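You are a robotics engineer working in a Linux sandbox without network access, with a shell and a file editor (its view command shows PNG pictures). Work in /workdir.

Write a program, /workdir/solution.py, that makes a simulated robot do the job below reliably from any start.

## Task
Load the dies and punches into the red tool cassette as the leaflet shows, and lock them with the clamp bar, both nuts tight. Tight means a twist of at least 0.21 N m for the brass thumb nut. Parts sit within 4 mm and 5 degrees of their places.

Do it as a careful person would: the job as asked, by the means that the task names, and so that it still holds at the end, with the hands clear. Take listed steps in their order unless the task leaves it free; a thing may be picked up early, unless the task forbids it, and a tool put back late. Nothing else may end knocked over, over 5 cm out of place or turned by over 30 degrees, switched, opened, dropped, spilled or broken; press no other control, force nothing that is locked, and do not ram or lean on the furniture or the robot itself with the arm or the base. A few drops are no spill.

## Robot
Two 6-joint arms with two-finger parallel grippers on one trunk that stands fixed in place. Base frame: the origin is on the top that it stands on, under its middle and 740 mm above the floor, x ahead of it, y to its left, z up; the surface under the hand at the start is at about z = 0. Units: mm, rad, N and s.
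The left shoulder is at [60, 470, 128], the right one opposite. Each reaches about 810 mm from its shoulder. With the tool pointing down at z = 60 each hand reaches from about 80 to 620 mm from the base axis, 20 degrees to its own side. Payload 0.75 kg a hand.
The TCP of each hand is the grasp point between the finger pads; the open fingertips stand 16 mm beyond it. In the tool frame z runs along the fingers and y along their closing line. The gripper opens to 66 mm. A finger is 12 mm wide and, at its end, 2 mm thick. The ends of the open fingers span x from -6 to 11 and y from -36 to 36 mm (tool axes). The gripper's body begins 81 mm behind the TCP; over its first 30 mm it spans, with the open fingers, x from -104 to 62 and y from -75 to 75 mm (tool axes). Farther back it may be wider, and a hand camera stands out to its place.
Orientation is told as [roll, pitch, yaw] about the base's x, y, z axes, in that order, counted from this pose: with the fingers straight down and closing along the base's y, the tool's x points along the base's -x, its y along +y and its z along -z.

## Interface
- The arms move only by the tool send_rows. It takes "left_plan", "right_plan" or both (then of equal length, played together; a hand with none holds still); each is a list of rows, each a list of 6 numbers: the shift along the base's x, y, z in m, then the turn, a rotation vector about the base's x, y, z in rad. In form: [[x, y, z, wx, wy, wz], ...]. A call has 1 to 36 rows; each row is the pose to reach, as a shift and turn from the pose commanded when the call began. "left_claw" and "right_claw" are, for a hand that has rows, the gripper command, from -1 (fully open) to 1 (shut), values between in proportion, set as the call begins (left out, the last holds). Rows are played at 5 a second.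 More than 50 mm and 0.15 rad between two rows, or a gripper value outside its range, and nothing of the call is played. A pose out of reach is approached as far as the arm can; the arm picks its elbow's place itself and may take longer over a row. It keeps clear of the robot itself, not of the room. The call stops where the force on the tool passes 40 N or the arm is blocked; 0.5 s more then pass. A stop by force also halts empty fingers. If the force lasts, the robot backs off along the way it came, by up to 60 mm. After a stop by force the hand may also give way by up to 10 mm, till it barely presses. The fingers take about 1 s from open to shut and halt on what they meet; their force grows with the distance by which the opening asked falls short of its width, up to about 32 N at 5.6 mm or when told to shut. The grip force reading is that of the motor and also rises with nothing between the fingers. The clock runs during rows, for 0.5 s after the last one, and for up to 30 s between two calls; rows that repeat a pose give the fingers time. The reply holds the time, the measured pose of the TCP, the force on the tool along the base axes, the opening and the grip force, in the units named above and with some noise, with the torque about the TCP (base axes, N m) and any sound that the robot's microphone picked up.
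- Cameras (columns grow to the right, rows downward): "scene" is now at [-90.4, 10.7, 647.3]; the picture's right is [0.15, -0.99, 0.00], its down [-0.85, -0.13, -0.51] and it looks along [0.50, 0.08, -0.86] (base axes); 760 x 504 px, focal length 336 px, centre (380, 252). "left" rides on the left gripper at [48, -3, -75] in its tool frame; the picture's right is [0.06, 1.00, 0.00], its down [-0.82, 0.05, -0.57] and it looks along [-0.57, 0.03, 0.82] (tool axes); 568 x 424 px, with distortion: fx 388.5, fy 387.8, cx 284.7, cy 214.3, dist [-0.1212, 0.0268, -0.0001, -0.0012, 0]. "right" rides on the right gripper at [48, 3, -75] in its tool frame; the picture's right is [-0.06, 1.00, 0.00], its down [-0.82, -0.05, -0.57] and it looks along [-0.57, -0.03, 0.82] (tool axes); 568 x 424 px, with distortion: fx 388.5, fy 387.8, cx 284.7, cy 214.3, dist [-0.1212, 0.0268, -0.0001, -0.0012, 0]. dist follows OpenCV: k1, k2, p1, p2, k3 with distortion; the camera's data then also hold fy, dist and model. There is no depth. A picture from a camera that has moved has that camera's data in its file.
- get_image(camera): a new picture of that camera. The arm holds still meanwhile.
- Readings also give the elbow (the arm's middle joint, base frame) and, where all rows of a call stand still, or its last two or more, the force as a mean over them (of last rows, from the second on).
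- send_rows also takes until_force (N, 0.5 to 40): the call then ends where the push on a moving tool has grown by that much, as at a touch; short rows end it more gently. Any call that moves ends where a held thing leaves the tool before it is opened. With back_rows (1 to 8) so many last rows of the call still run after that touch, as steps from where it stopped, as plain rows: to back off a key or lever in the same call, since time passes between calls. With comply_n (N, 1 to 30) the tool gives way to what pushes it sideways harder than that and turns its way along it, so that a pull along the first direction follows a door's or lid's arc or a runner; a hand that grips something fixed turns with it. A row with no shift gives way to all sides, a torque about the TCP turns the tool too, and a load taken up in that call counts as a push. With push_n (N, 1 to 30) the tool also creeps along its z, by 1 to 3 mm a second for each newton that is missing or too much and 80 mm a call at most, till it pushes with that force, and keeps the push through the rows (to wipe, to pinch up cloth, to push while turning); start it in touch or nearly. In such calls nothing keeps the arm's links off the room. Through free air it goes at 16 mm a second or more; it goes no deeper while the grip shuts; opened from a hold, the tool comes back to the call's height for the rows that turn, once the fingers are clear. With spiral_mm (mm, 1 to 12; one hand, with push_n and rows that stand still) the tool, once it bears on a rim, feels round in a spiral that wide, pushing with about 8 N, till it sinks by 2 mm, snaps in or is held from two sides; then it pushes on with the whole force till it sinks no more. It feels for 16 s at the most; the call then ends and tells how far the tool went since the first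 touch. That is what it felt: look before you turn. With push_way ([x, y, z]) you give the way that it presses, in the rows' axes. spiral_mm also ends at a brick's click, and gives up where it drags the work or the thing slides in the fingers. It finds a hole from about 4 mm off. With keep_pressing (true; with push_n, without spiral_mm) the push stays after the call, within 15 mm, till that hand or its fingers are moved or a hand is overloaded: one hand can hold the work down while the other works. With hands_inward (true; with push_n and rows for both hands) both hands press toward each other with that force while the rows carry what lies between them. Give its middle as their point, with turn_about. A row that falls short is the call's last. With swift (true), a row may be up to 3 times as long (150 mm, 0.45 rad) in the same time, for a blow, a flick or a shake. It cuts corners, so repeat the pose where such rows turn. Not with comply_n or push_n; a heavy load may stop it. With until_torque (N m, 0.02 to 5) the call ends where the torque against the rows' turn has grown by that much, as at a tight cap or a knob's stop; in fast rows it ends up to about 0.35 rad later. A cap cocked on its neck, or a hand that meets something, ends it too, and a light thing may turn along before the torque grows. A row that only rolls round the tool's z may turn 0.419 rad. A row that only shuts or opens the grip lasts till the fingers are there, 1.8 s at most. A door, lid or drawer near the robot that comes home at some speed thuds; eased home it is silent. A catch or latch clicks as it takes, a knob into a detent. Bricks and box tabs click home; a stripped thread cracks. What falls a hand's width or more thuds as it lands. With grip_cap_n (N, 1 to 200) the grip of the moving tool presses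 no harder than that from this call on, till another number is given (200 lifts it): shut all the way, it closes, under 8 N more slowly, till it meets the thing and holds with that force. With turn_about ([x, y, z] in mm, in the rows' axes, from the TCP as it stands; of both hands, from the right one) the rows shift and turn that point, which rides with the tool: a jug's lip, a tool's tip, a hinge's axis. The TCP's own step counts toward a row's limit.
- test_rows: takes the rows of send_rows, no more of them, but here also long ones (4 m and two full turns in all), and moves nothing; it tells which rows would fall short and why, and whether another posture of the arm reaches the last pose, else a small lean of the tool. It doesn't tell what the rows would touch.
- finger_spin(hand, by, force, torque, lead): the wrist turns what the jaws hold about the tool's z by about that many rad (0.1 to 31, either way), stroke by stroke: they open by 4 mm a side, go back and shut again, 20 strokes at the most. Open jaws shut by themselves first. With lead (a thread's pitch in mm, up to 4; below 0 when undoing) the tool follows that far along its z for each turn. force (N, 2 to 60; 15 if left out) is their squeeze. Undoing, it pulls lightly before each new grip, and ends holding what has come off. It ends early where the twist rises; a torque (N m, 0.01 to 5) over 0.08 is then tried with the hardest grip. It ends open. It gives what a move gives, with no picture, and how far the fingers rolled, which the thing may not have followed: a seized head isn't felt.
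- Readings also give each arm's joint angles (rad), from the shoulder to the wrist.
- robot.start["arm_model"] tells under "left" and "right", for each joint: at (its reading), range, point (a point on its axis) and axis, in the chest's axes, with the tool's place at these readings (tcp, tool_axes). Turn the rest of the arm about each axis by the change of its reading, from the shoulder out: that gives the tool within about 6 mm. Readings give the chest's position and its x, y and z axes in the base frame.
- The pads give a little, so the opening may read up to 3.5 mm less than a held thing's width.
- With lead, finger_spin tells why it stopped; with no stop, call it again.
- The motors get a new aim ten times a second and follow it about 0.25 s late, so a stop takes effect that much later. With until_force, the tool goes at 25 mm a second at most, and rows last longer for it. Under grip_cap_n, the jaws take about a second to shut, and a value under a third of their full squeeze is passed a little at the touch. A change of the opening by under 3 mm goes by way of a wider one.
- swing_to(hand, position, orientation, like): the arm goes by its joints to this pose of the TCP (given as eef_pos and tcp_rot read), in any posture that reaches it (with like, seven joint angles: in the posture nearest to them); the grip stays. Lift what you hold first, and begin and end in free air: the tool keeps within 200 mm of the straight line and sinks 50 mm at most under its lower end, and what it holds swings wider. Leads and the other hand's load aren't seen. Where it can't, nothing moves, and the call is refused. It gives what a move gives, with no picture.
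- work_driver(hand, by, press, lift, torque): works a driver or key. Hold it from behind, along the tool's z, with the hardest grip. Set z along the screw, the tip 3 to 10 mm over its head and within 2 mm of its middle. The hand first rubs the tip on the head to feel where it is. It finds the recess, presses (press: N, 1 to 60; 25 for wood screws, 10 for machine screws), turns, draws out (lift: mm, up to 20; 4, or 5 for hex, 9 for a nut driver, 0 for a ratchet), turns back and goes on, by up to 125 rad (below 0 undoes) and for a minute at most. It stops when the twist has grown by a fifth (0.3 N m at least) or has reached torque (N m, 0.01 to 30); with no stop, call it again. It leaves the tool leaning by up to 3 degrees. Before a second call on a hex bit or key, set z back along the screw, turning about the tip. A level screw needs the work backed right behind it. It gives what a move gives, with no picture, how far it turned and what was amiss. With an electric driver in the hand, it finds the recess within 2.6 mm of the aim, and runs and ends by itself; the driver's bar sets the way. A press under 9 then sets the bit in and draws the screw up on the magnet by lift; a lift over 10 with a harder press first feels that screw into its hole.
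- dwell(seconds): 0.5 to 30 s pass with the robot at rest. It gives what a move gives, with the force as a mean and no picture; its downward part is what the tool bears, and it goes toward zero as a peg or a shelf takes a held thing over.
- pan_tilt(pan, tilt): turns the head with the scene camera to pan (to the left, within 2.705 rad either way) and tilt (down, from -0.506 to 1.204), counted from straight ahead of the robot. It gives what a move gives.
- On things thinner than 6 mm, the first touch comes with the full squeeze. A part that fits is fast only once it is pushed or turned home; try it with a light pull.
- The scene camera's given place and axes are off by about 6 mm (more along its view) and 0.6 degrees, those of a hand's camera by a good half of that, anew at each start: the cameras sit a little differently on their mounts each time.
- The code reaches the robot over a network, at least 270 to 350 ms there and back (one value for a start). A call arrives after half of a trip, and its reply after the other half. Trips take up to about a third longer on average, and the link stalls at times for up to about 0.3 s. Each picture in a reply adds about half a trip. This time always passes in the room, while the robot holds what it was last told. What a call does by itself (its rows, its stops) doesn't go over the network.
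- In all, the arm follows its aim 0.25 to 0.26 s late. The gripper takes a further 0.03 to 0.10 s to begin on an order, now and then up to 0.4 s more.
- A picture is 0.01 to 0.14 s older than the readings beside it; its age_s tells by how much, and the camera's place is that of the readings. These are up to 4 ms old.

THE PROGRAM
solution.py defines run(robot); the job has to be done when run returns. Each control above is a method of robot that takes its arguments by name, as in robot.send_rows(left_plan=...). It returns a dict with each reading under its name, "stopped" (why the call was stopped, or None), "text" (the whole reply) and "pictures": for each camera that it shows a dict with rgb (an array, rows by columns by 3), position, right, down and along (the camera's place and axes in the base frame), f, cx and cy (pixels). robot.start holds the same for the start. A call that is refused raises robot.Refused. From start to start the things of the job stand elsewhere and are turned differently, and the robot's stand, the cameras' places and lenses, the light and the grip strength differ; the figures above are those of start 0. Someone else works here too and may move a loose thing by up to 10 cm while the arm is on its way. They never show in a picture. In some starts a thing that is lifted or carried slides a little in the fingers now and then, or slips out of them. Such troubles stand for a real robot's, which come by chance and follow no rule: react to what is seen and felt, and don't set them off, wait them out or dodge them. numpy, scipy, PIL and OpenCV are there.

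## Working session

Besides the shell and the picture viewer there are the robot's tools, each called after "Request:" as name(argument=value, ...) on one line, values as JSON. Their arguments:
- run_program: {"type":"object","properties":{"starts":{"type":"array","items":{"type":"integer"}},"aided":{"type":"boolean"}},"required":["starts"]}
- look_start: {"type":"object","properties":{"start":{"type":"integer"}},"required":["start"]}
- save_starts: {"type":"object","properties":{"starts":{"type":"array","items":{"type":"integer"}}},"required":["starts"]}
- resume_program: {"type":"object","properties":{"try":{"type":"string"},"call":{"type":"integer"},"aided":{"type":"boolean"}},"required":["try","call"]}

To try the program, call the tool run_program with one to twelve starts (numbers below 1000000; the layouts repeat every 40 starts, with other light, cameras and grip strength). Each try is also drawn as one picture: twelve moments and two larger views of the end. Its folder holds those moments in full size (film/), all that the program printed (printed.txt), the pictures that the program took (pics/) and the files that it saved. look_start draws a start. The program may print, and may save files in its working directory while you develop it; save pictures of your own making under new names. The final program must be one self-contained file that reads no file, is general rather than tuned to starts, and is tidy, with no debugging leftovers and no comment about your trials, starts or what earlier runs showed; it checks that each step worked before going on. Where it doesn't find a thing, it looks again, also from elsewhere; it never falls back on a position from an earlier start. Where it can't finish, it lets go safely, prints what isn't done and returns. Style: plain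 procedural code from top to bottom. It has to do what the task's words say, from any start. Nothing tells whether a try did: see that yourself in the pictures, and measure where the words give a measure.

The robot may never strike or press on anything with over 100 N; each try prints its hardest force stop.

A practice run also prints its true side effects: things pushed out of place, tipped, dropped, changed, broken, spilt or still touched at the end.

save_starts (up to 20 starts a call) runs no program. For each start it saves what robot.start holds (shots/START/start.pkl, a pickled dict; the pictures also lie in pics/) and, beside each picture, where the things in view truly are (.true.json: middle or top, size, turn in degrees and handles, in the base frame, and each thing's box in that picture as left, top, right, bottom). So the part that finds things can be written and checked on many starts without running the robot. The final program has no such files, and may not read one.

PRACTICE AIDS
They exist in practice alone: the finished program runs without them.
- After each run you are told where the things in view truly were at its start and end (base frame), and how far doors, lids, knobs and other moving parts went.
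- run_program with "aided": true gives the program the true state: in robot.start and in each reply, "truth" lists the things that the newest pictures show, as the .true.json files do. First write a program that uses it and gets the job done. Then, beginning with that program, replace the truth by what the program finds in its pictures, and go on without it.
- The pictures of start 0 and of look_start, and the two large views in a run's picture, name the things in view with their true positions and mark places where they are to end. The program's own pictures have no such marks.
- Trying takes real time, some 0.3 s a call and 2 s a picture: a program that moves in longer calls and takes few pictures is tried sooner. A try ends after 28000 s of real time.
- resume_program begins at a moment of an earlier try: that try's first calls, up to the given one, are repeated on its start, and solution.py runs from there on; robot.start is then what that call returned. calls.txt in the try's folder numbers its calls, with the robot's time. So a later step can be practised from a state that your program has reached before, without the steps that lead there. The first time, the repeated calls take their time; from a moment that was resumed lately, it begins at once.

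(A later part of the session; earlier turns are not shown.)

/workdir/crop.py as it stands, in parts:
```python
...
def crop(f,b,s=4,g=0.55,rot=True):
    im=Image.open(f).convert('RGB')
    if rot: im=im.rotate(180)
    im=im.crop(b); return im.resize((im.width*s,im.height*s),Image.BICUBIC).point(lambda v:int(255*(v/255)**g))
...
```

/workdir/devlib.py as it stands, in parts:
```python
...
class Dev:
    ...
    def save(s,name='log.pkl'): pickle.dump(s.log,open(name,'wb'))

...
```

```bash
cd /workdir; cat > seq.py <<'EOF'
import sys,glob,os
from PIL import Image, ImageDraw
def times(d):
    t={}
    for l in open(d+'/calls.txt'):
        p=l.split(); t[int(p[0])]=float(p[1])
    return t
def seq(d,t0,t1,out,cols=4,scale=0.6,scene=False):
    t=times(d); ims=[]
    fs=sorted(glob.glob(d+'/pics/*.png'),key=lambda f:int(os.path.basename(f).split('_')[0]))
    for f in fs:
        n=int(os.path.basename(f).split('_')[0])
        if n and t0<=t.get(n,-1)<=t1 and (scene or 'scene' not in f):
            im=Image.open(f).convert('RGB')
            if 'scene' not in f: im=im.rotate(180)
            else: im=im.crop((230,150,570,404)).resize((568,424))
            im=im.resize((int(im.width*scale),int(im.height*scale)),Image.LANCZOS)
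            ImageDraw.Draw(im).text((3,3),'%s %.0fs'%(os.path.basename(f),t[n]),fill=(255,255,0))
            ims.append(im)
    w,h=ims[0].size
    W=Image.new('RGB',(w*cols,h*((len(ims)+cols-1)//cols)))
    for i,im in enumerate(ims): W.paste(im,((i%cols)*w,(i//cols)*h))
    W.save(out); print(len(ims),W.size)
if __name__=='__main__':
    a=sys.argv; seq(a[1],float(a[2]),float(a[3]),a[4],int(a[5]),float(a[6]),len(a)>7)
EOF
python3 seq.py runs/041_start237 860 1130 /tmp/s237a.png 5 0.62 s; python3 seq.py runs/041_start237 1130 1630 /tmp/s237b.png 6 0.5
```

```text
25 (1760, 1310)
31 (1704, 1272)
```

View /tmp/s237a.png

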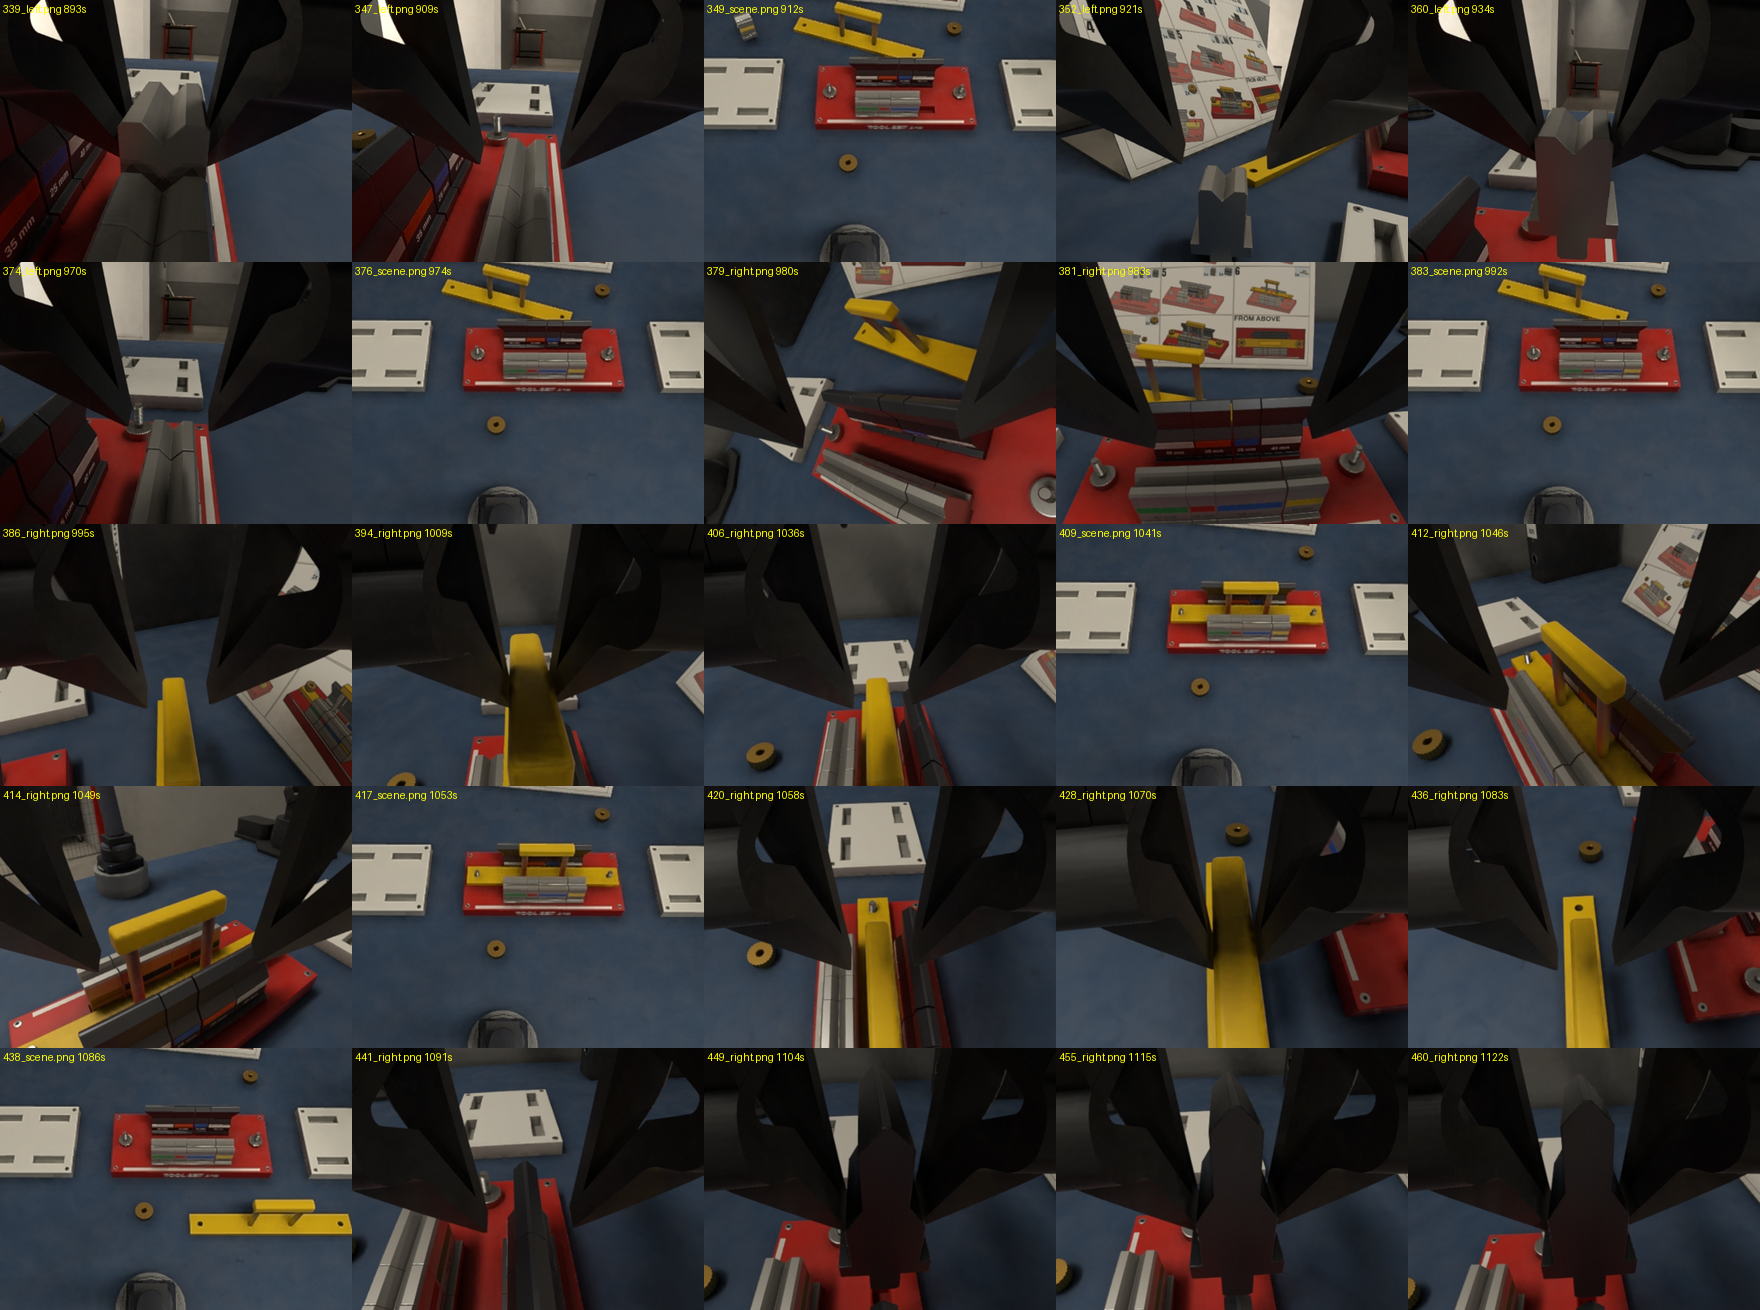

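View /tmp/s237b.png

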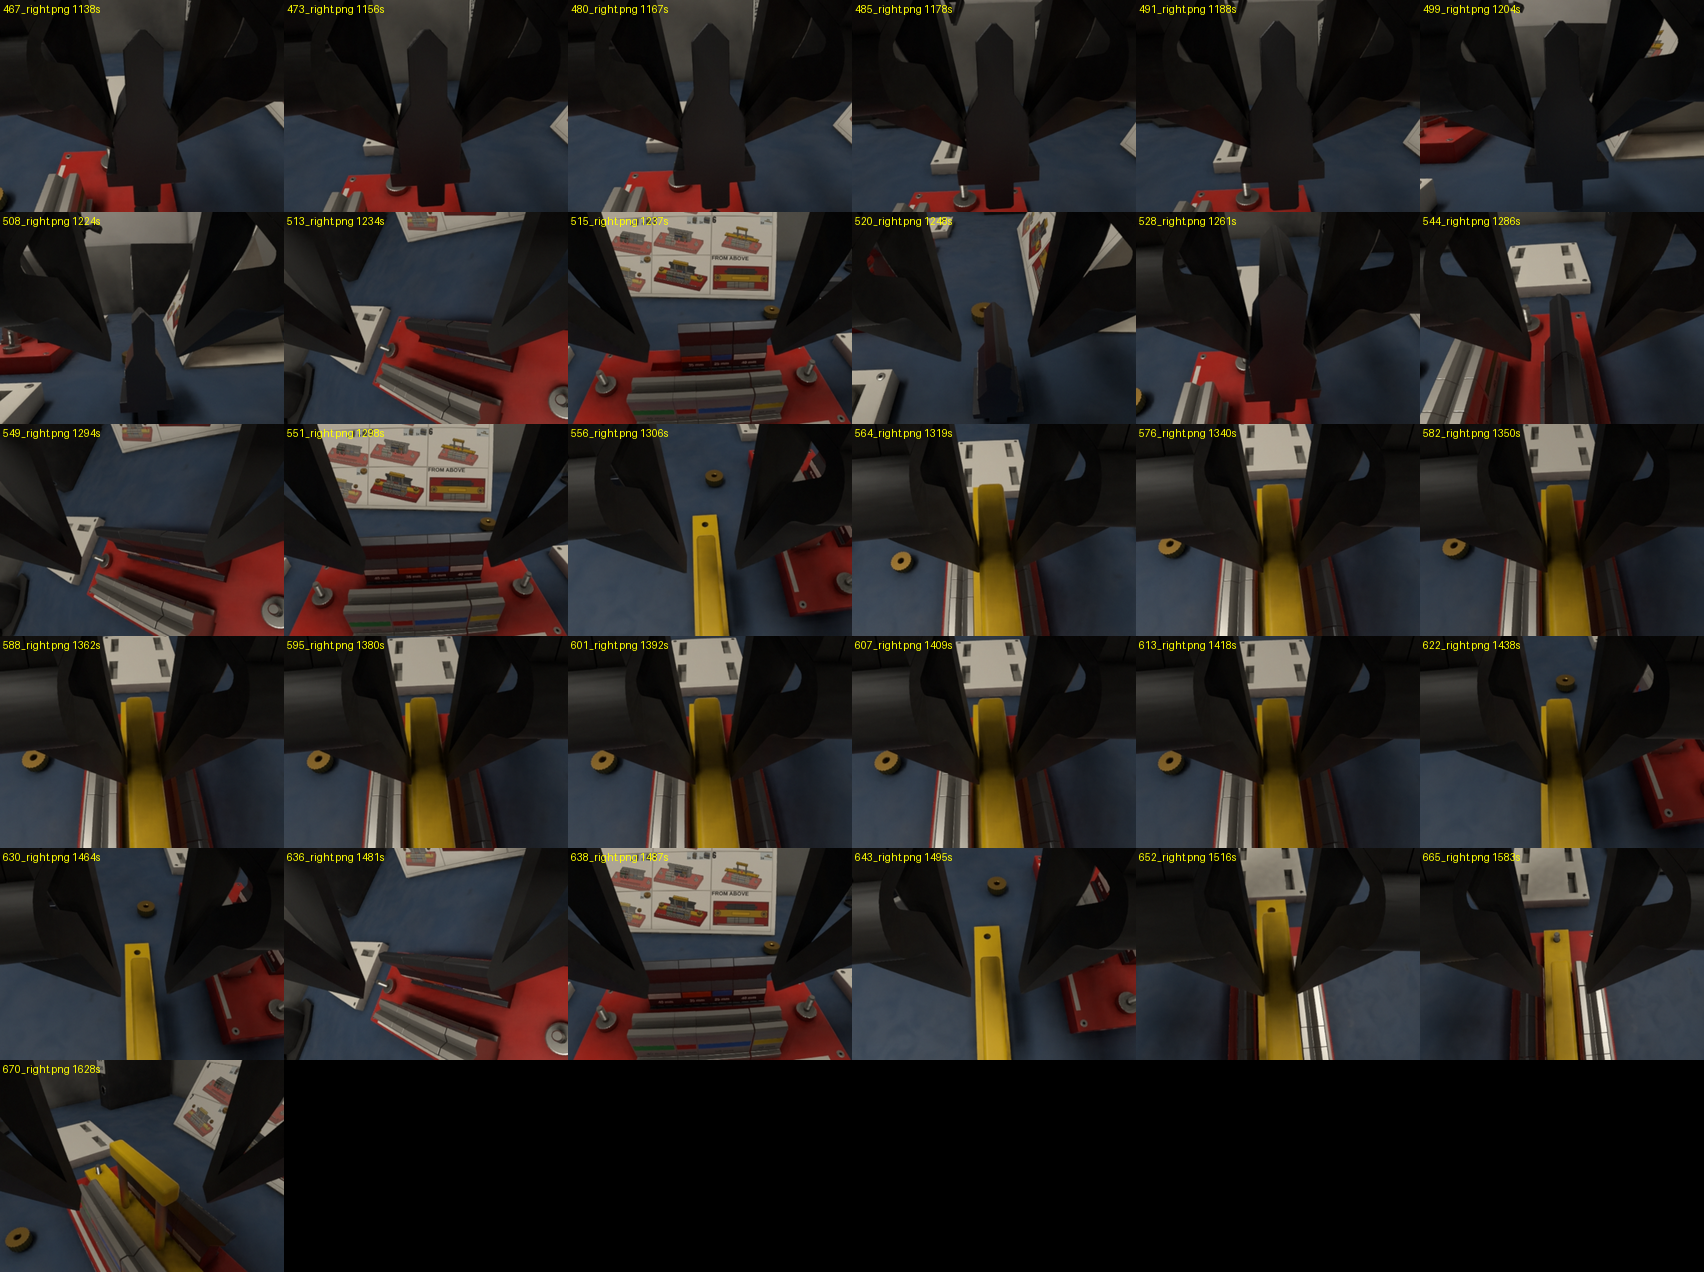

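```bash
cd /workdir; cat tcal.py; echo -----; cat tcal2.py; echo ----; cat src/s5.py
```

```text
"""dev: replay the calibration from a run's pics folder: tcal.py RUN [first scene no]"""
from dv import *
import json,glob,sys,os
def pic(f):
    d=json.load(open(f[:-4]+'.json')); d['rgb']=np.array(Image.open(f).convert('RGB')); return d
def replay(run,after=1,verbose=True):
    fs=[f for f in sorted(glob.glob('runs/%s/pics/*.png'%run),key=lambda f:int(os.path.basename(f).split('_')[0])) if int(os.path.basename(f).split('_')[0])>=after]
    k=[i for i,f in enumerate(fs) if 'scene' in f]; scene_f=fs[k[0]]; hands=fs[k[0]+1:k[1]]
    class R: start={n+s:v for n in ('left','right') for s,v in (('_tcp_rot',[0,0,0]),('_eef_pos',[250,435*(1 if n=='left' else -1),280]),('_opening',66),('_ft_torque',[0,0,0]))}
    w=new_world(R); main.park_both=lambda w:None; main.take_over=lambda *a:None
    R.get_image=staticmethod(lambda camera:{'pictures':{camera:pic(scene_f if camera=='scene' else cur[0])}}); cur=[None]
    main.calibration_postures=lambda w,arm,n:[f for f in hands if arm['name'] in f]
    def travel(w,arm,f):
        cur[0]=f; p=pic(f); u,_,v=np.linalg.svd(np.c_[p['right'],p['down'],p['along']])
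        arm['read']=joints_for(shoulder_at(arm['side']),frame(u@v,p['position'])@turn(Z,np.pi)@inv(camera_mount(arm['side'])))
    main.travel=travel
    scene=scene_view(w); cs=find_plates(scene,'cassette'); w.update(cassette=cs[0],plates=cs[:1]+find_plates(scene,'rack')[:2]); find_room(w,scene)
    log=[]
    def tr(fr,ev,arg):
        if fr.f_code.co_name!='refit': return None
        def loc(fr,ev,arg):
            if ev=='return':
                x,s=arg; log.append(s); t=fr.f_locals['turned']
                if verbose: print(cur[0] and cur[0][-13:],'share %.2f'%s,'turned',np.degrees(change(np.eye(4),t)[3:]),'L',np.degrees(x[:6]),'R',np.degrees(x[18:24]))
            return loc
        return loc
    sys.settrace(tr)
    try: calibrate(w,scene)
    except Setback as e: print(e)
    sys.settrace(None)
    return w,log
if __name__=='__main__':
    build_shapes(); replay(sys.argv[1],int(sys.argv[2]) if len(sys.argv)>2 else 1)
-----
import sys,time,glob,io,contextlib
from tcal import *
from multiprocessing import Pool
def one(run):
    t=time.time()
    try:
        with contextlib.redirect_stdout(io.StringIO()) as o: w,log=replay(run,1,False)
    except Exception as e: return run,repr(e)[:60],[],0
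    return run,o.getvalue().strip(),log,time.time()-t
if __name__=='__main__':
    cv2.setNumThreads(1); build_shapes()
    runs=sorted({f.split('/')[1] for p in sys.argv[1:] for f in glob.glob('runs/%s*/pics'%p)})
    with Pool(2) as p:
        for run,msg,log,t in p.imap(one,runs): print(run,'rej %d'%sum(s<=.45 for s in log),' '.join('%2.0f'%(100*s) for s in log[1:]),'%.0fs'%t,msg,flush=True)
----
# --------------------------------------------------------------------------------------------- looking

CELL = 3.0
GROUND = np.stack(np.meshgrid(np.arange(-330, 930, CELL), np.arange(-840, 840, CELL), indexing='ij'), -1)


def disc(diameter):
    return cv2.getStructuringElement(cv2.MORPH_ELLIPSE, (2 * int(diameter / 2) + 1,) * 2)


def from_above(view, mask, z):
    """A mask of the picture laid out on the level z, in the cells of GROUND."""
    uv = project(view, np.dstack([GROUND, np.full(GROUND.shape[:2], z)]).reshape(-1, 3))
    return (mask & view['valid'])[pixels(mask, uv)].reshape(GROUND.shape[:2]).astype(np.uint8)


def patches(mask, least):
    """The places of the connected patches of a ground mask that cover at least so many square mm."""
    count, labels, stats, _ = cv2.connectedComponentsWithStats(mask)
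    return [GROUND[labels == i].astype(np.float32) for i in range(1, count) if stats[i, 4] * CELL ** 2 >= least]


def coloured(view, colour):
    return developed(view)['areas'][1 + COLOURS.index(colour)] > 110


def find_plates(view, kind):
    """Cassettes or racks in a view from above, found by their colour and size, best first."""
    shape, yaws, matches, found = SHAPES[kind], np.radians(np.arange(0, 180, 4)), [], []
    mask = from_above(view, coloured(view, shape['colour']), RACK_TOP).astype(np.float32)
    offsets = GROUND[:121, :121] - GROUND[60, 60]
    for yaw in yaws:
        beyond = (np.abs(offsets @ turn(Z, yaw)[:2, :2]) - shape['half'][:2]).max(-1)
        inside, around = beyond < 0, (beyond > 6) & (beyond < 24)
        matches.append(cv2.filter2D(mask, -1, inside / inside.sum() - around / around.sum()))
    best, yaws = np.max(matches, 0), yaws[np.argmax(matches, 0)]
    while best.max() > 0.4:
        centre, yaw = GROUND.reshape(-1, 2)[best.argmax()], yaws.flat[best.argmax()]
        best[norm(GROUND - centre) < 150] = 0
        guesses = [new_thing(kind, shift(*centre) @ turn(Z, yaw + half)) for half in (0, np.pi)]
        found.append(max((fit(guess, [view], [], ON_TABLE) for guess in guesses), key=score_of))
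    return sorted((plate for plate in found if plate['shares'][0] > 0.5), key=score_of, reverse=True)


def find_room(w, view):
    """Puts the walls at the table's far and left edges, and a tall block where something large hides the table."""
    table = cv2.morphologyEx(from_above(view, developed(view)['areas'][0] < 128, 0), cv2.MORPH_OPEN, disc(7))
    centre, sides, angle = cv2.minAreaRect(np.concatenate(patches(table, 4000)))
    quarters = round(angle / 90)
    T, (a, b) = shift(*centre) @ turn(Z, np.radians(angle - 90 * quarters)), np.roll(sides, quarters) / 2
    w['table'] = dict(shape=hull_shape([box(-a, a, -b, b, -1, 0)]), T=T)
    w['room'] = [dict(new_thing('pole', np.eye(4)), berth=5)]
    w['room'] += [new_thing('arm base', shift(*arm['base'][:2, 3])) for arm in w['arms']]
    known = silhouette(view, view['covers'] + w['plates'] + w['room'], 4)
    hidden = from_above(view, (view['areas'][0] >= 128) & ~known, 0) * on_table(w, GROUND, 6)
    for span in ((a, a + 300, -b, b), (-a, a, b, b + 300)):
        w['room'].append(dict(kind='wall', shape=hull_shape([box(*span, 0, 900)]), T=T, berth=3))
    white = from_above(view, coloured(view, 'white'), 0)
    count, labels = cv2.connectedComponents(cv2.morphologyEx(hidden, cv2.MORPH_OPEN, np.ones((25, 25))))
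    for block in (labels == i for i in range(1, count)):
        paper = white[block].mean() > 0.4
        if not paper:
            block = cv2.dilate(block.astype(np.uint8), disc(41)) * cv2.morphologyEx(hidden, cv2.MORPH_OPEN, disc(7)) > 0
        foot = cv2.convexHull(GROUND[block].astype(np.float32))[:, 0]
        foot = np.c_[np.r_[foot, foot + (foot - view['T'][:2, 3]) * 0.3], np.zeros(2 * len(foot))]
        w['room'].append(dict(kind='block', shape=hull_shape([np.r_[foot, foot + [140 * paper, 0, 330]]]),
                              T=np.eye(4), berth=3))


def on_table(w, places, margin):
    local = (places[..., :2] - w['table']['T'][:2, 3]) @ w['table']['T'][:2, :2]
    return (np.abs(local) < w['table']['shape']['half'][:2] - margin).all(-1)


def scene_view(w):
    park_both(w)
    view = new_view(w['robot'].get_image(camera='scene')['pictures']['scene'])
    view.update(given=view['T'], T=view['T'] @ w['scene error'], covers=sum(map(whole_arm, w['arms']), []))
    return view


def hand_view(w, arm):
    picture = w['robot'].get_image(camera=arm['name'])['pictures'][arm['name']]
    view = new_view(picture, tool(arm) @ arm['mount'])
    view.update(arm=arm, read=arm['read'], covers=fingers_at(tool(arm), arm['opening'])
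                + body_of(arm, posture(arm))[:2] + whole_arm(other_arm(w, arm)))
    return view


LOOKS = np.array([pointing(yaw, pitch) @ turn(Z, roll) for pitch in (0, 0.35, 0.7) for yaw in np.arange(12) * np.pi / 6
                  for roll in np.arange(4 if pitch else 1) * np.pi / 2])


def outlooks(w, arm, spot, distances):
    """Clear postures from which the hand camera sees a spot between the fingers, and the camera's places."""
    places = CAMERA + np.outer(distances, [-0.4, 0, 0.917])
    q = joints_for(arm['base'], (shift(*spot) @ LOOKS[:, None] @ shift(*-places.T)).reshape(-1, 4, 4))
    q = q[joint_margin(arm, q) > 0.08]
    q = q[arm_clearance(arm, q, WIDE, things_about(w)) > 22]
    eyes = (tool_at(arm, q) @ arm['mount'])[:, :3, 3]
    rays = spot + (eyes - spot)[:, None] * np.linspace(0.25, 1, 12)[:, None]
    free = clearance(rays, np.zeros(12), w['room'] + w['parts']) > 8
    return q[free], eyes[free]


def line_up(view, plates, reach=80):
    """The turn of the camera that lays the plates on what the picture shows."""
    margin, best = reach // 2, (-np.inf, None)
    maps = np.pad(clue_maps(view, [], 4), ((0, 0), (margin, margin), (margin, margin)))
    windows = sliding_window_view(maps, (2 * margin + 1,) * 2, (1, 2))
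    for roll in np.radians(np.arange(-9, 10, 1.5)):
        camera, score = view['T'] @ turn(Z, roll), 0
        for plate in plates:
            shape, M = plate['shape'], inv(camera) @ plate['T']
            chosen, weights = seen_along(shape, inv(M)[:3, 3] - shape['centre'])
            uv = project(view, shape['points'][chosen], inv(M)) / 2
            weights = weights * (np.abs(uv - view['c'] / 2) < view['c'] / 2).all(1)
            seen = windows[(clue_of(shape, chosen, M), *pixels(view['valid'][::2, ::2], uv))]
            score = score + weights @ seen.reshape(len(chosen), -1)
        down, right = (np.array(divmod(int(score.argmax()), 2 * margin + 1)) - margin) * 2 / view['f']
        if score.max() > best[0]:
            best = score.max(), turn(Z, roll) @ twist([0, 0, 0, down, -right, 0])
    return best[1]


def calibration_postures(w, arm, count):
    """Postures as unlike as can be, from which the cassette or the nearest rack is seen."""
    cassette = w['cassette']['T']
    rack = min(w['plates'][1:] or w['plates'], key=lambda plate: norm(plate['T'][:3, 3] - arm['base'][:3, 3]))
    spots = [put(cassette, np.array([0, y, 20.0])) for y in (-70, 70)]
    spots += [(rack['T'] + cassette)[:3, 3] / 2, rack['T'][:3, 3]]
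    q = np.concatenate([outlooks(w, arm, spot, [250])[0] for spot in spots])
    q = q[(np.abs(q[:, 5]) < 2.5) & (np.abs(q[:, 3]) < 1.4) & (joint_margin(arm, q) > 0.15)]
    scaled = q * [2, 1.5, 1.5, 1, 1.5, 0.6]
    chosen = [norm(scaled - np.median(scaled, 0)).argmin()]
    while len(chosen) < count:
        chosen.append(norm(scaled[:, None] - scaled[chosen]).min(1).argmax())
    tour = [chosen.pop(0)]
    while chosen:
        tour.append(chosen.pop(effort(q[tour[-1]], q[chosen]).argmin()))
    return q[tour]


def calibrate(w, scene):
    """Looks at cassette and racks with both hands, and fits the joints' offsets, the places of arms and
    cameras, and the places of cassette and racks to all these pictures."""
    plates, views = w['plates'], [scene]
    first = [shift(*plate['T'][:2, 3]) @ turn(Z, np.arctan2(*plate['T'][[1, 0], 0])) for plate in plates]
    spread = np.r_[np.tile(np.r_[0.006, 0.008, 0.01, 0.03, 0.04, 0.04, np.repeat([3, 0.004, 3.5, 0.006], 3)], 2),
                   np.repeat([6, 0.01], 3), np.tile([15, 15, 0.03], len(plates))]

    def poses_at(x):
        for arm, (offsets, base, mount) in zip(w['arms'], x[:36].reshape(2, 3, 6)):
            arm.update(offsets=offsets, base=shoulder_at(arm['side']) @ twist(base),
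                       mount=camera_mount(arm['side']) @ twist(mount))
        w['scene error'] = twist(x[36:42])
        for plate, T, part in zip(plates, first, x[42:].reshape(-1, 3)):
            plate['T'] = T @ twist([part[0], part[1], 0, 0, 0, part[2]])
        scene['T'] = scene['given'] @ w['scene error']
        for arm in w['arms']:
            own = [view for view in views[1:] if view['arm'] is arm]
            for view, T in zip(own, tool_at(arm, np.reshape([view['read'] for view in own], (-1, 6)) + arm['offsets'])):
                view['T'], view['tool'] = T @ arm['mount'], T
        cameras = inv(np.array([view['T'] for view in views]))
        return (cameras[:, None] @ [plate['T'] for plate in plates]).reshape(-1, 4, 4)

    def refit(x, widths, turned=np.eye(4)):
        poses = poses_at(x)
        drift = np.zeros((len(poses), 6))
        drift[-len(plates):] = [change(M, inv(turned) @ M) for M in poses[-len(plates):]]
        for view in views[1:]:
            view['covers'] = fingers_at(view['tool'], WIDE)
        links = [(view, plate['shape'], []) for view in views for plate in plates]
        x = adjust(links, poses_at, spread, widths, x, drift)[0]
        newest = zip(plates, poses_at(x)[-len(plates):])
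        seen, borne = sum(agreement(views[-1], plate['shape'], M, []) for plate, M in newest)[0]
        return x, borne / (seen + 20)

    x = refit(np.zeros(len(spread)), (2, 1.5, 1, 1))[0]
    for arm in w['arms']:
        take_over(w, arm)
        for q in calibration_postures(w, arm, 8):
            try:
                travel(w, arm, q)
            except Setback:
                swing(arm, posture(arm))
                continue
            views.append(hand_view(w, arm))
            fitted, share = refit(x, (9, 8, 7, 6, 5, 4, 3, 3, 2, 1.5, 1, 1), line_up(views[-1], plates))
            if share > 0.45:
                x = fitted
            else:
                views.pop()
                poses_at(x)
        if sum(view.get('arm') is arm for view in views) < 5:
            raise Setback('the %s hand camera does not find the cassette' % arm['name'])
    refit(x, (1.5, 1, 0.8, 0.8))


def spots_in(w, view):
    """Places where the view shows something on the table, or on cassette or racks, that is not accounted for."""
    scale = view['f'] / view['T'][Z, 3]
    margin = int(3 * scale) + 2
    table = cv2.erode(silhouette(view, [w['table']]).astype(np.uint8), disc(9)) > 0
    strange = (developed(view)['areas'][0] > 128) & table
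    for plate in w['plates']:
        solids, top = plate['shape']['solids'], plate['shape']['top']
        body, studs = (dict(plate, shape=dict(solids=[s for s in solids if (s[:, Z].max() > top) == high]))
                       for high in (False, True))
        odd = silhouette(view, [body]) & ~coloured(view, plate['shape']['colour']) & ~silhouette(view, [studs], margin)
        odd = cv2.morphologyEx(odd.astype(np.uint8), cv2.MORPH_OPEN, disc(17 * scale)) > 0
        strange = strange & ~silhouette(view, [plate], margin) | odd
    known = [thing for thing in w['room'] if thing['kind'] != 'wall'] + w['parts'] + view['covers']
    strange = from_above(view, strange & ~silhouette(view, known, margin), 24)
    amount = cv2.GaussianBlur(cv2.morphologyEx(strange, cv2.MORPH_OPEN, disc(3)).astype(np.float32), (0, 0), 12 / CELL)
    peaks = (amount == cv2.dilate(amount, disc(15))) & (amount > 0.2)
    return [(np.r_[place, 24], size) for place, size in zip(GROUND[peaks], amount[peaks])]


def look_from(w, arm, q):
    """A hand view from a posture, with the fingers wide open; None if no way leads there."""
    take_over(w, arm)
    if arm['opening'] < WIDE - 5:
        grip(arm, WIDE)
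    if not plan_way(w, arm, posture(arm), q):
        return None
    travel(w, arm, q)
    return hand_view(w, arm)


def look_at(w, spot):
    """Two hand views of a spot from different sides, taken with the nearer arm if it can."""
    for arm in sorted(w['arms'], key=lambda arm: norm(spot - arm['base'][:3, 3]) - 60 * (arm is w['at work'])):
        q, eyes = outlooks(w, arm, spot, [200, 235, 280])
        rays, views = (eyes - spot) / norm(eyes - spot)[:, None], []
        cost = 3 * norm(eyes - spot) + 900 * np.abs(rays[:, Z] - 0.77)
        while len(views) < 2 and np.isfinite(cost).any():
            best = (cost + 0.6 * effort(posture(arm), q)).argmin()
            cost[best] = np.inf
            if view := look_from(w, arm, q[best]):
                views.append(view)
                cost += 2500 * (rays @ rays[best] - 0.55).clip(0)
        if views:
            return views
    return []
```

```bash
cd /workdir; cat src/s3.py
```

```text
# ---------------------------------------------------------------------------------------------- vision

HUES = np.radians([206, 188, 159, 69, 0])
# How far a fit may shift a thing along x, y, z and turn it about them.
NEARBY = np.array([2.5, 2.5, 0.6, 0.01, 0.01, 0.05])
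ON_TABLE = np.array([12, 12, 0.4, 0.004, 0.004, 0.3])
ANY_WAY = np.array([12, 12, 8, 0.25, 0.25, 0.3])
# How far (px) a fit looks for edges, round by round.
FROM_AFAR, CLOSE_UP = (4, 3, 2, 1.5, 1, 0.8, 0.8), (9, 7, 5, 3.5, 2.5, 1.8, 1.3, 1, 1)


def new_view(picture, T=None):
    """A picture without lens distortion, its edge strengths and its colours."""
    image, f, c = picture['rgb'].astype(np.float32), picture['f'], np.array([picture['cx'], picture['cy']])
    valid = np.ones(image.shape[:2], np.float32)
    if 'dist' in picture:
        K = np.array([[f, 0, c[0]], [0, picture['fy'], c[1]], [0, 0, 1]])
        c = np.array([310.0, 230.0])
        maps = cv2.initUndistortRectifyMap(K, np.array(picture['dist']), np.diag([-1.0, -1, 1]),
                                           np.array([[f, 0, c[0]], [0, f, c[1]], [0, 0, 1]]), (620, 460), cv2.CV_32F)
        image = cv2.remap(image, *maps, cv2.INTER_CUBIC, borderMode=cv2.BORDER_REPLICATE).clip(0, 255)
        valid = cv2.remap(valid, *maps, cv2.INTER_NEAREST)
    if T is None:
        u, _, v = np.linalg.svd(np.c_[picture['right'], picture['down'], picture['along']])
        T = frame(u @ v, picture['position'])
    valid = cv2.erode(valid, np.ones((7, 7)), borderValue=0) > 0
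    return dict(image=image.round().astype(np.uint8), valid=valid, f=f, c=c, T=T, covers=[])


def developed(view):
    """Adds what is worked out from the pixels; only the views in use carry it."""
    if 'edges' in view:
        return view
    smooth = cv2.GaussianBlur(view['image'].astype(np.float32), (0, 0), 0.7)
    gx, gy = (cv2.Scharr(np.sqrt(smooth + 8), cv2.CV_32F, *order) / 32 for order in ((1, 0), (0, 1)))
    edges = cv2.merge([(gx * gx).sum(2), (gx * gy).sum(2), (gy * gy).sum(2)])
    noise = np.percentile((edges[..., 0] + edges[..., 2])[view['valid']][::7], 40)
    r, g, b = cv2.split(np.log(smooth + 4))
    blueness, greenness, light = b - r, g - (r + b) / 2, (r + g + b) / 3
    table = view['valid'] & (np.abs(blueness - 0.43) < 0.26) & (np.abs(greenness) < 0.09) & (light > 3.2)
    blue, green, bright = ((np.median(layer[table]) for layer in (blueness, greenness, light))
                           if table.mean() > 0.04 else (0.43, 0, 4.1))
    blueness, greenness = blueness - blue, greenness - green
    shade = cv2.morphologyEx(light, cv2.MORPH_CLOSE, np.ones((2 * int(30 * view['f'] / view['T'][Z, 3]) + 1,) * 2))
    other = np.maximum.reduce([(-blueness - 0.1) / 0.12, (blueness - 0.15) / 0.17, (np.abs(greenness) - 0.05) / 0.1,
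                               (np.minimum(shade, bright) - light - 0.4) / 0.45]).clip(0, 1)
    hue, strength = np.arctan2(1.15 * greenness, blueness + 0.43), np.hypot(1.15 * greenness, blueness + 0.43)
    colours = [np.exp((np.cos(hue - h) - 1) / 0.08) * ((strength - least) / 0.25).clip(0, 1)
               for h, least in zip(HUES, (0.35, 0.45, 0.35, 0.15, 0.6))]
    colours.append(((light - bright - 0.3) / 0.3).clip(0, 1) * (strength < 0.3))
    view.update(edges=edges / (5 * noise + 0.0015), areas=(255 * np.array([other] + colours)).astype(np.uint8))
    return view


def project(view, points, T=None):
    Q = put(inv(view['T'] if T is None else T), points)
    return Q[..., :2] / np.maximum(Q[..., 2:], 1) * view['f'] + view['c']


def pixels(image, uv):
    """Row and column of the pixels nearest to uv, kept inside the picture."""
    return (np.clip(np.rint(uv[..., 1]), 0, image.shape[0] - 1).astype(int),
            np.clip(np.rint(uv[..., 0]), 0, image.shape[1] - 1).astype(int))


def silhouette(view, things, margin=0):
    """The pixels that things cover; what lies behind the camera is cut off."""
    mask = np.zeros(view['valid'].shape, np.uint8)
    for thing in things:
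        for solid in thing['shape']['solids']:
            Q = put(inv(view['T']) @ thing['T'], solid)
            front, back = Q[Q[:, Z] > 3], Q[Q[:, Z] <= 3]
            if len(front):
                share = (front[:, None, Z:] - 3) / (front[:, None, Z:] - back[:, Z:])
                Q = np.r_[front, (front[:, None] + share * (back - front[:, None])).reshape(-1, 3)]
                uv = (Q[:, :2] / Q[:, 2:] * view['f'] + view['c']).clip(-30000, 30000)
                cv2.fillConvexPoly(mask, cv2.convexHull(np.rint(uv).astype(np.int32)), 1)
    return cv2.dilate(mask, np.ones((2 * margin + 1,) * 2)) > 0


def facing(shape, toward):
    """Weights of the sample points for unit directions toward the eye, before any is hidden."""
    slant = (shape['normals'] * toward).sum(-1)
    length = norm(np.cross(shape['along'], toward))
    outline = np.abs(slant) * norm(shape['along']) <= 0.131 * length
    return np.where(shape['clue'] < 0, outline * length / shape['spacing'], slant.clip(0))


def in_sight(view, shape, M, others):
    """Weights of a shape's sample points at the pose M in the camera; those that are not seen get none."""
    eye = inv(M)[:3, 3]
    toward = eye - shape['points']
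    Q = put(M, shape['points'])
    uv = Q[:, :2] / np.maximum(Q[:, 2:], 1) * view['f'] + view['c']
    fineness = np.minimum(shape['spacing'] * view['f'] / np.maximum(Q[:, Z], 1) / 3, 1)
    weights = facing(shape, toward / norm(toward)[:, None]) * view['valid'][pixels(view['valid'], uv)] * (Q[:, Z] > 20)
    weights *= np.where(shape['clue'] < 0, fineness, fineness ** 2)
    middle = put(M, shape['centre'])
    for other, N in [(shape, M)] + [(o['shape'], inv(view['T']) @ o['T']) for o in others + view['covers']]:
        place = put(N, other['centre'])
        nearest = middle * np.clip(place @ middle / (middle @ middle), 0, 1)
        if norm(place - nearest) < shape['radius'] + other['radius']:
            seen = np.flatnonzero(weights)
            weights[seen[hidden_by(other, put(inv(N), Q[seen]), inv(N)[:3, 3])]] = 0
    return weights


def match_edges(view, shape, M, chosen, width):
    """For edge points: the offset (px) to the picture's edges, how well they are borne out, and the slope of
    the offset against a shift and turn of the shape about its origin, in camera axes."""
    Q, along = put(M, shape['points'][chosen]), shape['along'][chosen] @ M[:3, :3].T
    ray = Q[:, :2] / Q[:, 2:]
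    tangent = along[:, :2] - ray * along[:, 2:]
    normal = np.c_[-tangent[:, 1], tangent[:, 0]] / (norm(tangent)[:, None] + 1e-9)
    step = 0.75
    offsets = np.arange(-int(2.6 * width / step) - 2, int(2.6 * width / step) + 3) * step
    uv = ((ray * view['f'] + view['c'])[:, None] + offsets[:, None] * normal[:, None]).astype(np.float32)
    tensor = cv2.remap(developed(view)['edges'], uv, None, cv2.INTER_CUBIC)
    across = (tensor @ np.c_[normal[:, 0] ** 2, 2 * normal.prod(1), normal[:, 1] ** 2][..., None])[..., 0].clip(0)
    total = (tensor[..., 0] + tensor[..., 2]).clip(0)[:, 1:-1]
    a, b, c = np.sqrt(across[:, :-2]), np.sqrt(across[:, 1:-1]), np.sqrt(across[:, 2:])
    place = offsets[1:-1] + step * (0.5 * (a - c) / np.minimum(a - 2 * b + c, -1e-6)).clip(-0.5, 0.5)
    strength = b * b / (b * b + 1 + 5 * (total - b * b).clip(0))
    votes = ((b > a) & (b >= c)) * strength * np.exp(-0.5 * (place / width) ** 2)
    support = votes.sum(1)
    slope = np.c_[normal, -(normal * ray).sum(1)] * view['f'] / Q[:, 2:]
    return ((votes * place).sum(1) / (support + 1e-9), support.clip(0, 1),
            np.c_[slope, np.cross(Q - M[:3, 3], slope)])


def adjust(links, poses_at, spread, widths, x=None, drift=None, slack=0.35):
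    """Fits parameters x to the pictures.  Each link is (view, shape, things that may hide it); poses_at(x) gives
    the pose of each link's shape in its camera, from which it may drift by about `slack` mm on its own."""
    x = np.zeros(len(spread)) if x is None else x.copy()
    drift = np.zeros((len(links), 6)) if drift is None else drift.copy()
    stiffness = np.diag((slack * np.array([1, 1, 1.5, 0.006, 0.006, 0.006])) ** -2.0)
    for count, width in enumerate(widths):
        poses = poses_at(x)
        if count % 4 == 0:
            moved = np.array([poses_at(x + step) for step in np.eye(len(x)) * 1e-5])
            spin = moved[..., :3, :3] @ np.swapaxes(poses[:, :3, :3], 1, 2)
            slopes = np.concatenate([(moved - poses)[..., :3, 3], spin[..., [2, 0, 1], [1, 2, 0]]], -1) / 1e-5
            weights = [in_sight(view, shape, changed(M, d), others) * (shape['clue'] < 0)
                       for (view, shape, others), M, d in zip(links, poses, drift)]
        A, g, kept = np.diag(spread ** -2.0), -x / spread ** 2, []
        for i, (view, shape, _) in enumerate(links):
            chosen, H, b, J = np.flatnonzero(weights[i] > 0.1), np.zeros((6, 6)), np.zeros(6), slopes[:, i].T
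            if len(chosen):
                offset, support, slope = match_edges(view, shape, changed(poses[i], drift[i]), chosen, width)
                weighted = slope.T * weights[i][chosen] * support / (support + 0.15) / (2 * width ** 2)
                H = weighted @ slope
                b = weighted @ offset * 1.3 + H @ drift[i]
            K = inv(H + stiffness)
            A += J.T @ (H - H @ K @ H) @ J
            g += J.T @ (b - H @ K @ b)
            kept.append((K, H @ J, b))
        step = np.linalg.solve(A, g)
        x += step
        drift = np.array([K @ (b - HJ @ step) for K, HJ, b in kept])
    return x, [changed(M, d) for M, d in zip(poses_at(x), drift)]


def agreement(view, shape, M, others):
    """Weight seen and weight borne out, for the edges, the area and the colour of a shape."""
    weights, clue = in_sight(view, shape, M, others), shape['clue']
    borne = np.zeros(len(weights))
    chosen = np.flatnonzero((weights > 0) & (clue < 0))
    if len(chosen):
        size = 0.3 * view['f'] / norm(put(M, shape['centre']))
        borne[chosen] = match_edges(view, shape, M, chosen, np.hypot(0.7, size))[1]
    chosen = np.flatnonzero((weights > 0) & (clue >= 0))
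    where = pixels(view['valid'], project(view, shape['points'][chosen], inv(M)))
    borne[chosen] = developed(view)['areas'][(clue[chosen] - OUTLINE, *where)] / 255
    return np.array([(weights[part].sum(), weights[part] @ borne[part])
                     for part in (clue < 0, clue == OUTLINE, clue > OUTLINE)])


def fit(thing, views, others, spread, widths=FROM_AFAR, axes=None):
    """The thing moved to where it suits the views best, with its score and the shares of edges, area and colour
    that are borne out.  The spread tells how far it may shift along the axes and turn about them."""
    shape, cameras = thing['shape'], inv(np.array([view['T'] for view in views]))
    axes = shift(*centre_of(thing)) if axes is None else axes
    local = inv(axes) @ thing['T']

    def pose_at(x):
        return axes @ twist(x) @ local

    x, poses = adjust([(view, shape, others) for view in views], lambda x: cameras @ pose_at(x), spread, widths)
    seen, borne = sum(agreement(view, shape, M, others) for view, M in zip(views, poses)).T
    score = (borne - seen * [0.3, 0.45, 0.3]) @ [1, 0.8, 3 if shape.get('family') in ('die', 'punch') else 0.8]
    return dict(thing, T=pose_at(x), score=score, seen=seen, shares=borne / (seen + 1e-6))


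def score_of(thing):
    return thing['score']


def clue_maps(view, known, reach):
    """Evidence at half size for edges of eight directions within `reach` px, for area and for each colour.
    Where known things are seen, only edges count, and on a plate what is not of its colour and brightness."""
    edges, taken = developed(view)['edges'], silhouette(view, known, 2)
    usable = view['valid'] & ~silhouette(view, view['covers'], 2)
    size = 2 * int(reach / 2) + 1
    maps = []
    for a in np.arange(8) * np.pi / 8:
        across = edges @ np.float32([np.cos(a) ** 2, np.sin(2 * a), np.sin(a) ** 2])
        strength = across / (across + 1 + 5 * (edges[..., 0] + edges[..., 2] - across))
        maps.append(cv2.GaussianBlur(cv2.dilate(strength, np.ones((size, size))), (0, 0), reach / 2) - 0.45)
    areas, redness = view['areas'] / np.float32(255), np.log(view['image'][..., 0] + np.float32(4))
    area, colours = (areas[0] - 0.45) * ~taken, (areas[1:] - 0.25) * ~taken
    for plate in (thing for thing in known if 'top' in thing['shape']):
        bare = silhouette(view, [plate]) & ~silhouette(view, without(known, plate), 2)
        if bare.any():
            own = COLOURS.index(plate['shape']['colour'])
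            lit = ((redness - np.percentile(redness[bare], 70) + 0.8) / 0.3).clip(0, 1)
            area += bare * (0.55 - areas[1 + own] * lit)
            colours += bare * (areas[1:] - 0.25) * (np.arange(len(COLOURS)) != own)[:, None, None]
    maps += [0.8 * area, *2 * colours]
    return np.array([(m * usable)[::2, ::2] for m in maps], np.float32)


def clue_of(shape, chosen, M):
    """For sample points at the pose M in the camera, the clue map that speaks for each."""
    Q, along = put(M, shape['points'][chosen]), shape['along'][chosen] @ M[:3, :3].T
    tangent = along[:, :2] - Q[:, :2] / Q[:, 2:] * along[:, 2:]
    direction = np.rint(np.arctan2(tangent[:, 0], -tangent[:, 1]) * 8 / np.pi).astype(int) % 8
    return np.where(shape['clue'][chosen] < 0, direction, shape['clue'][chosen])


def sphere_points(count):
    z, a = 1 - (2 * np.arange(count) + 1) / count, np.arange(count) * np.pi * (3 - 5 ** 0.5)
    return np.c_[np.sqrt(1 - z * z) * np.cos(a), np.sqrt(1 - z * z) * np.sin(a), z]


DIRECTIONS = sphere_points(400)


def seen_along(shape, direction):
    """Every other sample point that is seen from about this direction, and its weight."""
    index = int(np.argmax(DIRECTIONS @ direction))
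    table = shape.setdefault('table', {})
    if index not in table:
        weights = facing(shape, DIRECTIONS[index])
        weights[1::2] = 0
        chosen = np.flatnonzero(weights > 0.25)
        chosen = chosen[~hidden_by(shape, shape['points'][chosen], shape['centre'] + 400 * DIRECTIONS[index])]
        table[index] = chosen, weights[chosen].astype(np.float32)
    return table[index]


def attitudes(shape, any_way):
    """Turns in which a shape may rest on a flat top, or else turns of all sorts."""
    tilts, long = shape['rests'], shape['family'] == 'bar'
    if any_way:
        ups = sphere_points(600 if long else 150)
        ups = ups[(ups[:, X] >= (-1 if shape.get('ear') else 0)) & (ups[:, X] < (0.3 if long else 1))]
        tilts = [turn(Y, -np.arccos(z)) @ turn(Z, -np.arctan2(y, x)) for x, y, z in ups]
    step = 6 if long else 15 if any_way else 10
    found = []
    for tilt in tilts:
        level = abs(tilt[Z, Z]) > 0.999 and not shape.get('ear')
        span = (step if shape['family'] == 'nut' else 180) if level else 360
        found += list(turn(Z, np.radians(np.arange(0, span, step))) @ tilt)
    return found


def search(kinds, spot, views, known, floors, any_way=False):
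    """The best-fitting things of these kinds near a spot, best first."""
    radius = max(SHAPES[kind]['radius'] for kind in kinds)
    cell, play = (5.0, 17) if radius > 100 else (3.0, 11 if any_way else 17)
    half = play + int(radius / cell) + 2
    levels = np.arange(int((max(floors) + min(2 * radius, 160)) / cell) + 2)
    z, x, y = np.meshgrid(levels, *[np.arange(-half, half + 1)] * 2, indexing='ij')
    grid = np.stack([x, y, z], -1) * cell + [*spot[:2], 0]
    volumes = []
    for view in views:
        scale = view['f'] / norm(view['T'][:3, 3] - spot)
        maps = clue_maps(view, known, max(0.7 * cell * scale, 1.5)) * min(scale, 1)
        volume = maps[(slice(None), *pixels(maps[0], project(view, grid) / 2))]
        volumes.append(sliding_window_view(volume, (2 * play + 1,) * 2, (2, 3)))
    guesses = []
    for kind in kinds:
        shape = SHAPES[kind]
        for R, floor in ((R, floor) for R in attitudes(shape, any_way) for floor in floors):
            T = shift(*spot[:2] - put(R, shape['centre'])[:2], floor - put(R, shape['corners'])[:, Z].min()) @ R
            score = 0
            for view, volume in zip(views, volumes):
                M = inv(view['T']) @ T
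                chosen, weights = seen_along(shape, inv(M)[:3, 3] - shape['centre'])
                x, y, z = np.rint((put(T, shape['points'][chosen]) - [*spot[:2], 0]) / cell).astype(int).T
                windows = volume[clue_of(shape, chosen, M), z.clip(0, levels[-1]), x + half - play, y + half - play]
                score = score + weights @ windows.reshape(len(chosen), -1)
            best = np.array(divmod(int(score.argmax()), 2 * play + 1)) - play
            guesses.append((score.max(), new_thing(kind, shift(*best * cell) @ T)))
    picked, most = [], 12 if any_way else 4
    for _, guess in sorted(guesses, key=lambda g: -g[0]):
        same = [p for p in picked if p['kind'] == guess['kind']]
        if ((not same or len(picked) < 3 * most and len(same) < most) and all(apart(guess, p) > 9 for p in same)
                and not collides(guess, known, 6)):
            picked.append(guess)
    spread = ANY_WAY if any_way else ON_TABLE
    return sorted((fit(guess, views, known, spread) for guess in picked), key=score_of, reverse=True)


def collides(thing, others, depth):
    """Whether a thing reaches so deep into others or into the table, or sits just where another part does."""
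    return (part_clearance(thing['shape'], thing['T'][None], others)[0] < -depth
            or any(norm(centre_of(thing) - centre_of(other)) < 12 for other in others))


def twins(shape):
    """The turns that leave a shape looking the same."""
    count = 1 if shape.get('ear') else 24 if shape['family'] == 'nut' else 2
    return turn(Z, np.arange(count) * 2 * np.pi / count)


def apart(a, b):
    """How far the corners of a thing lie, at the most, from those of the same thing at another pose."""
    corners = a['shape']['corners']
    return norm(put(a['T'] @ twins(a['shape']), corners) - put(b['T'], corners)).max(1).min()
```

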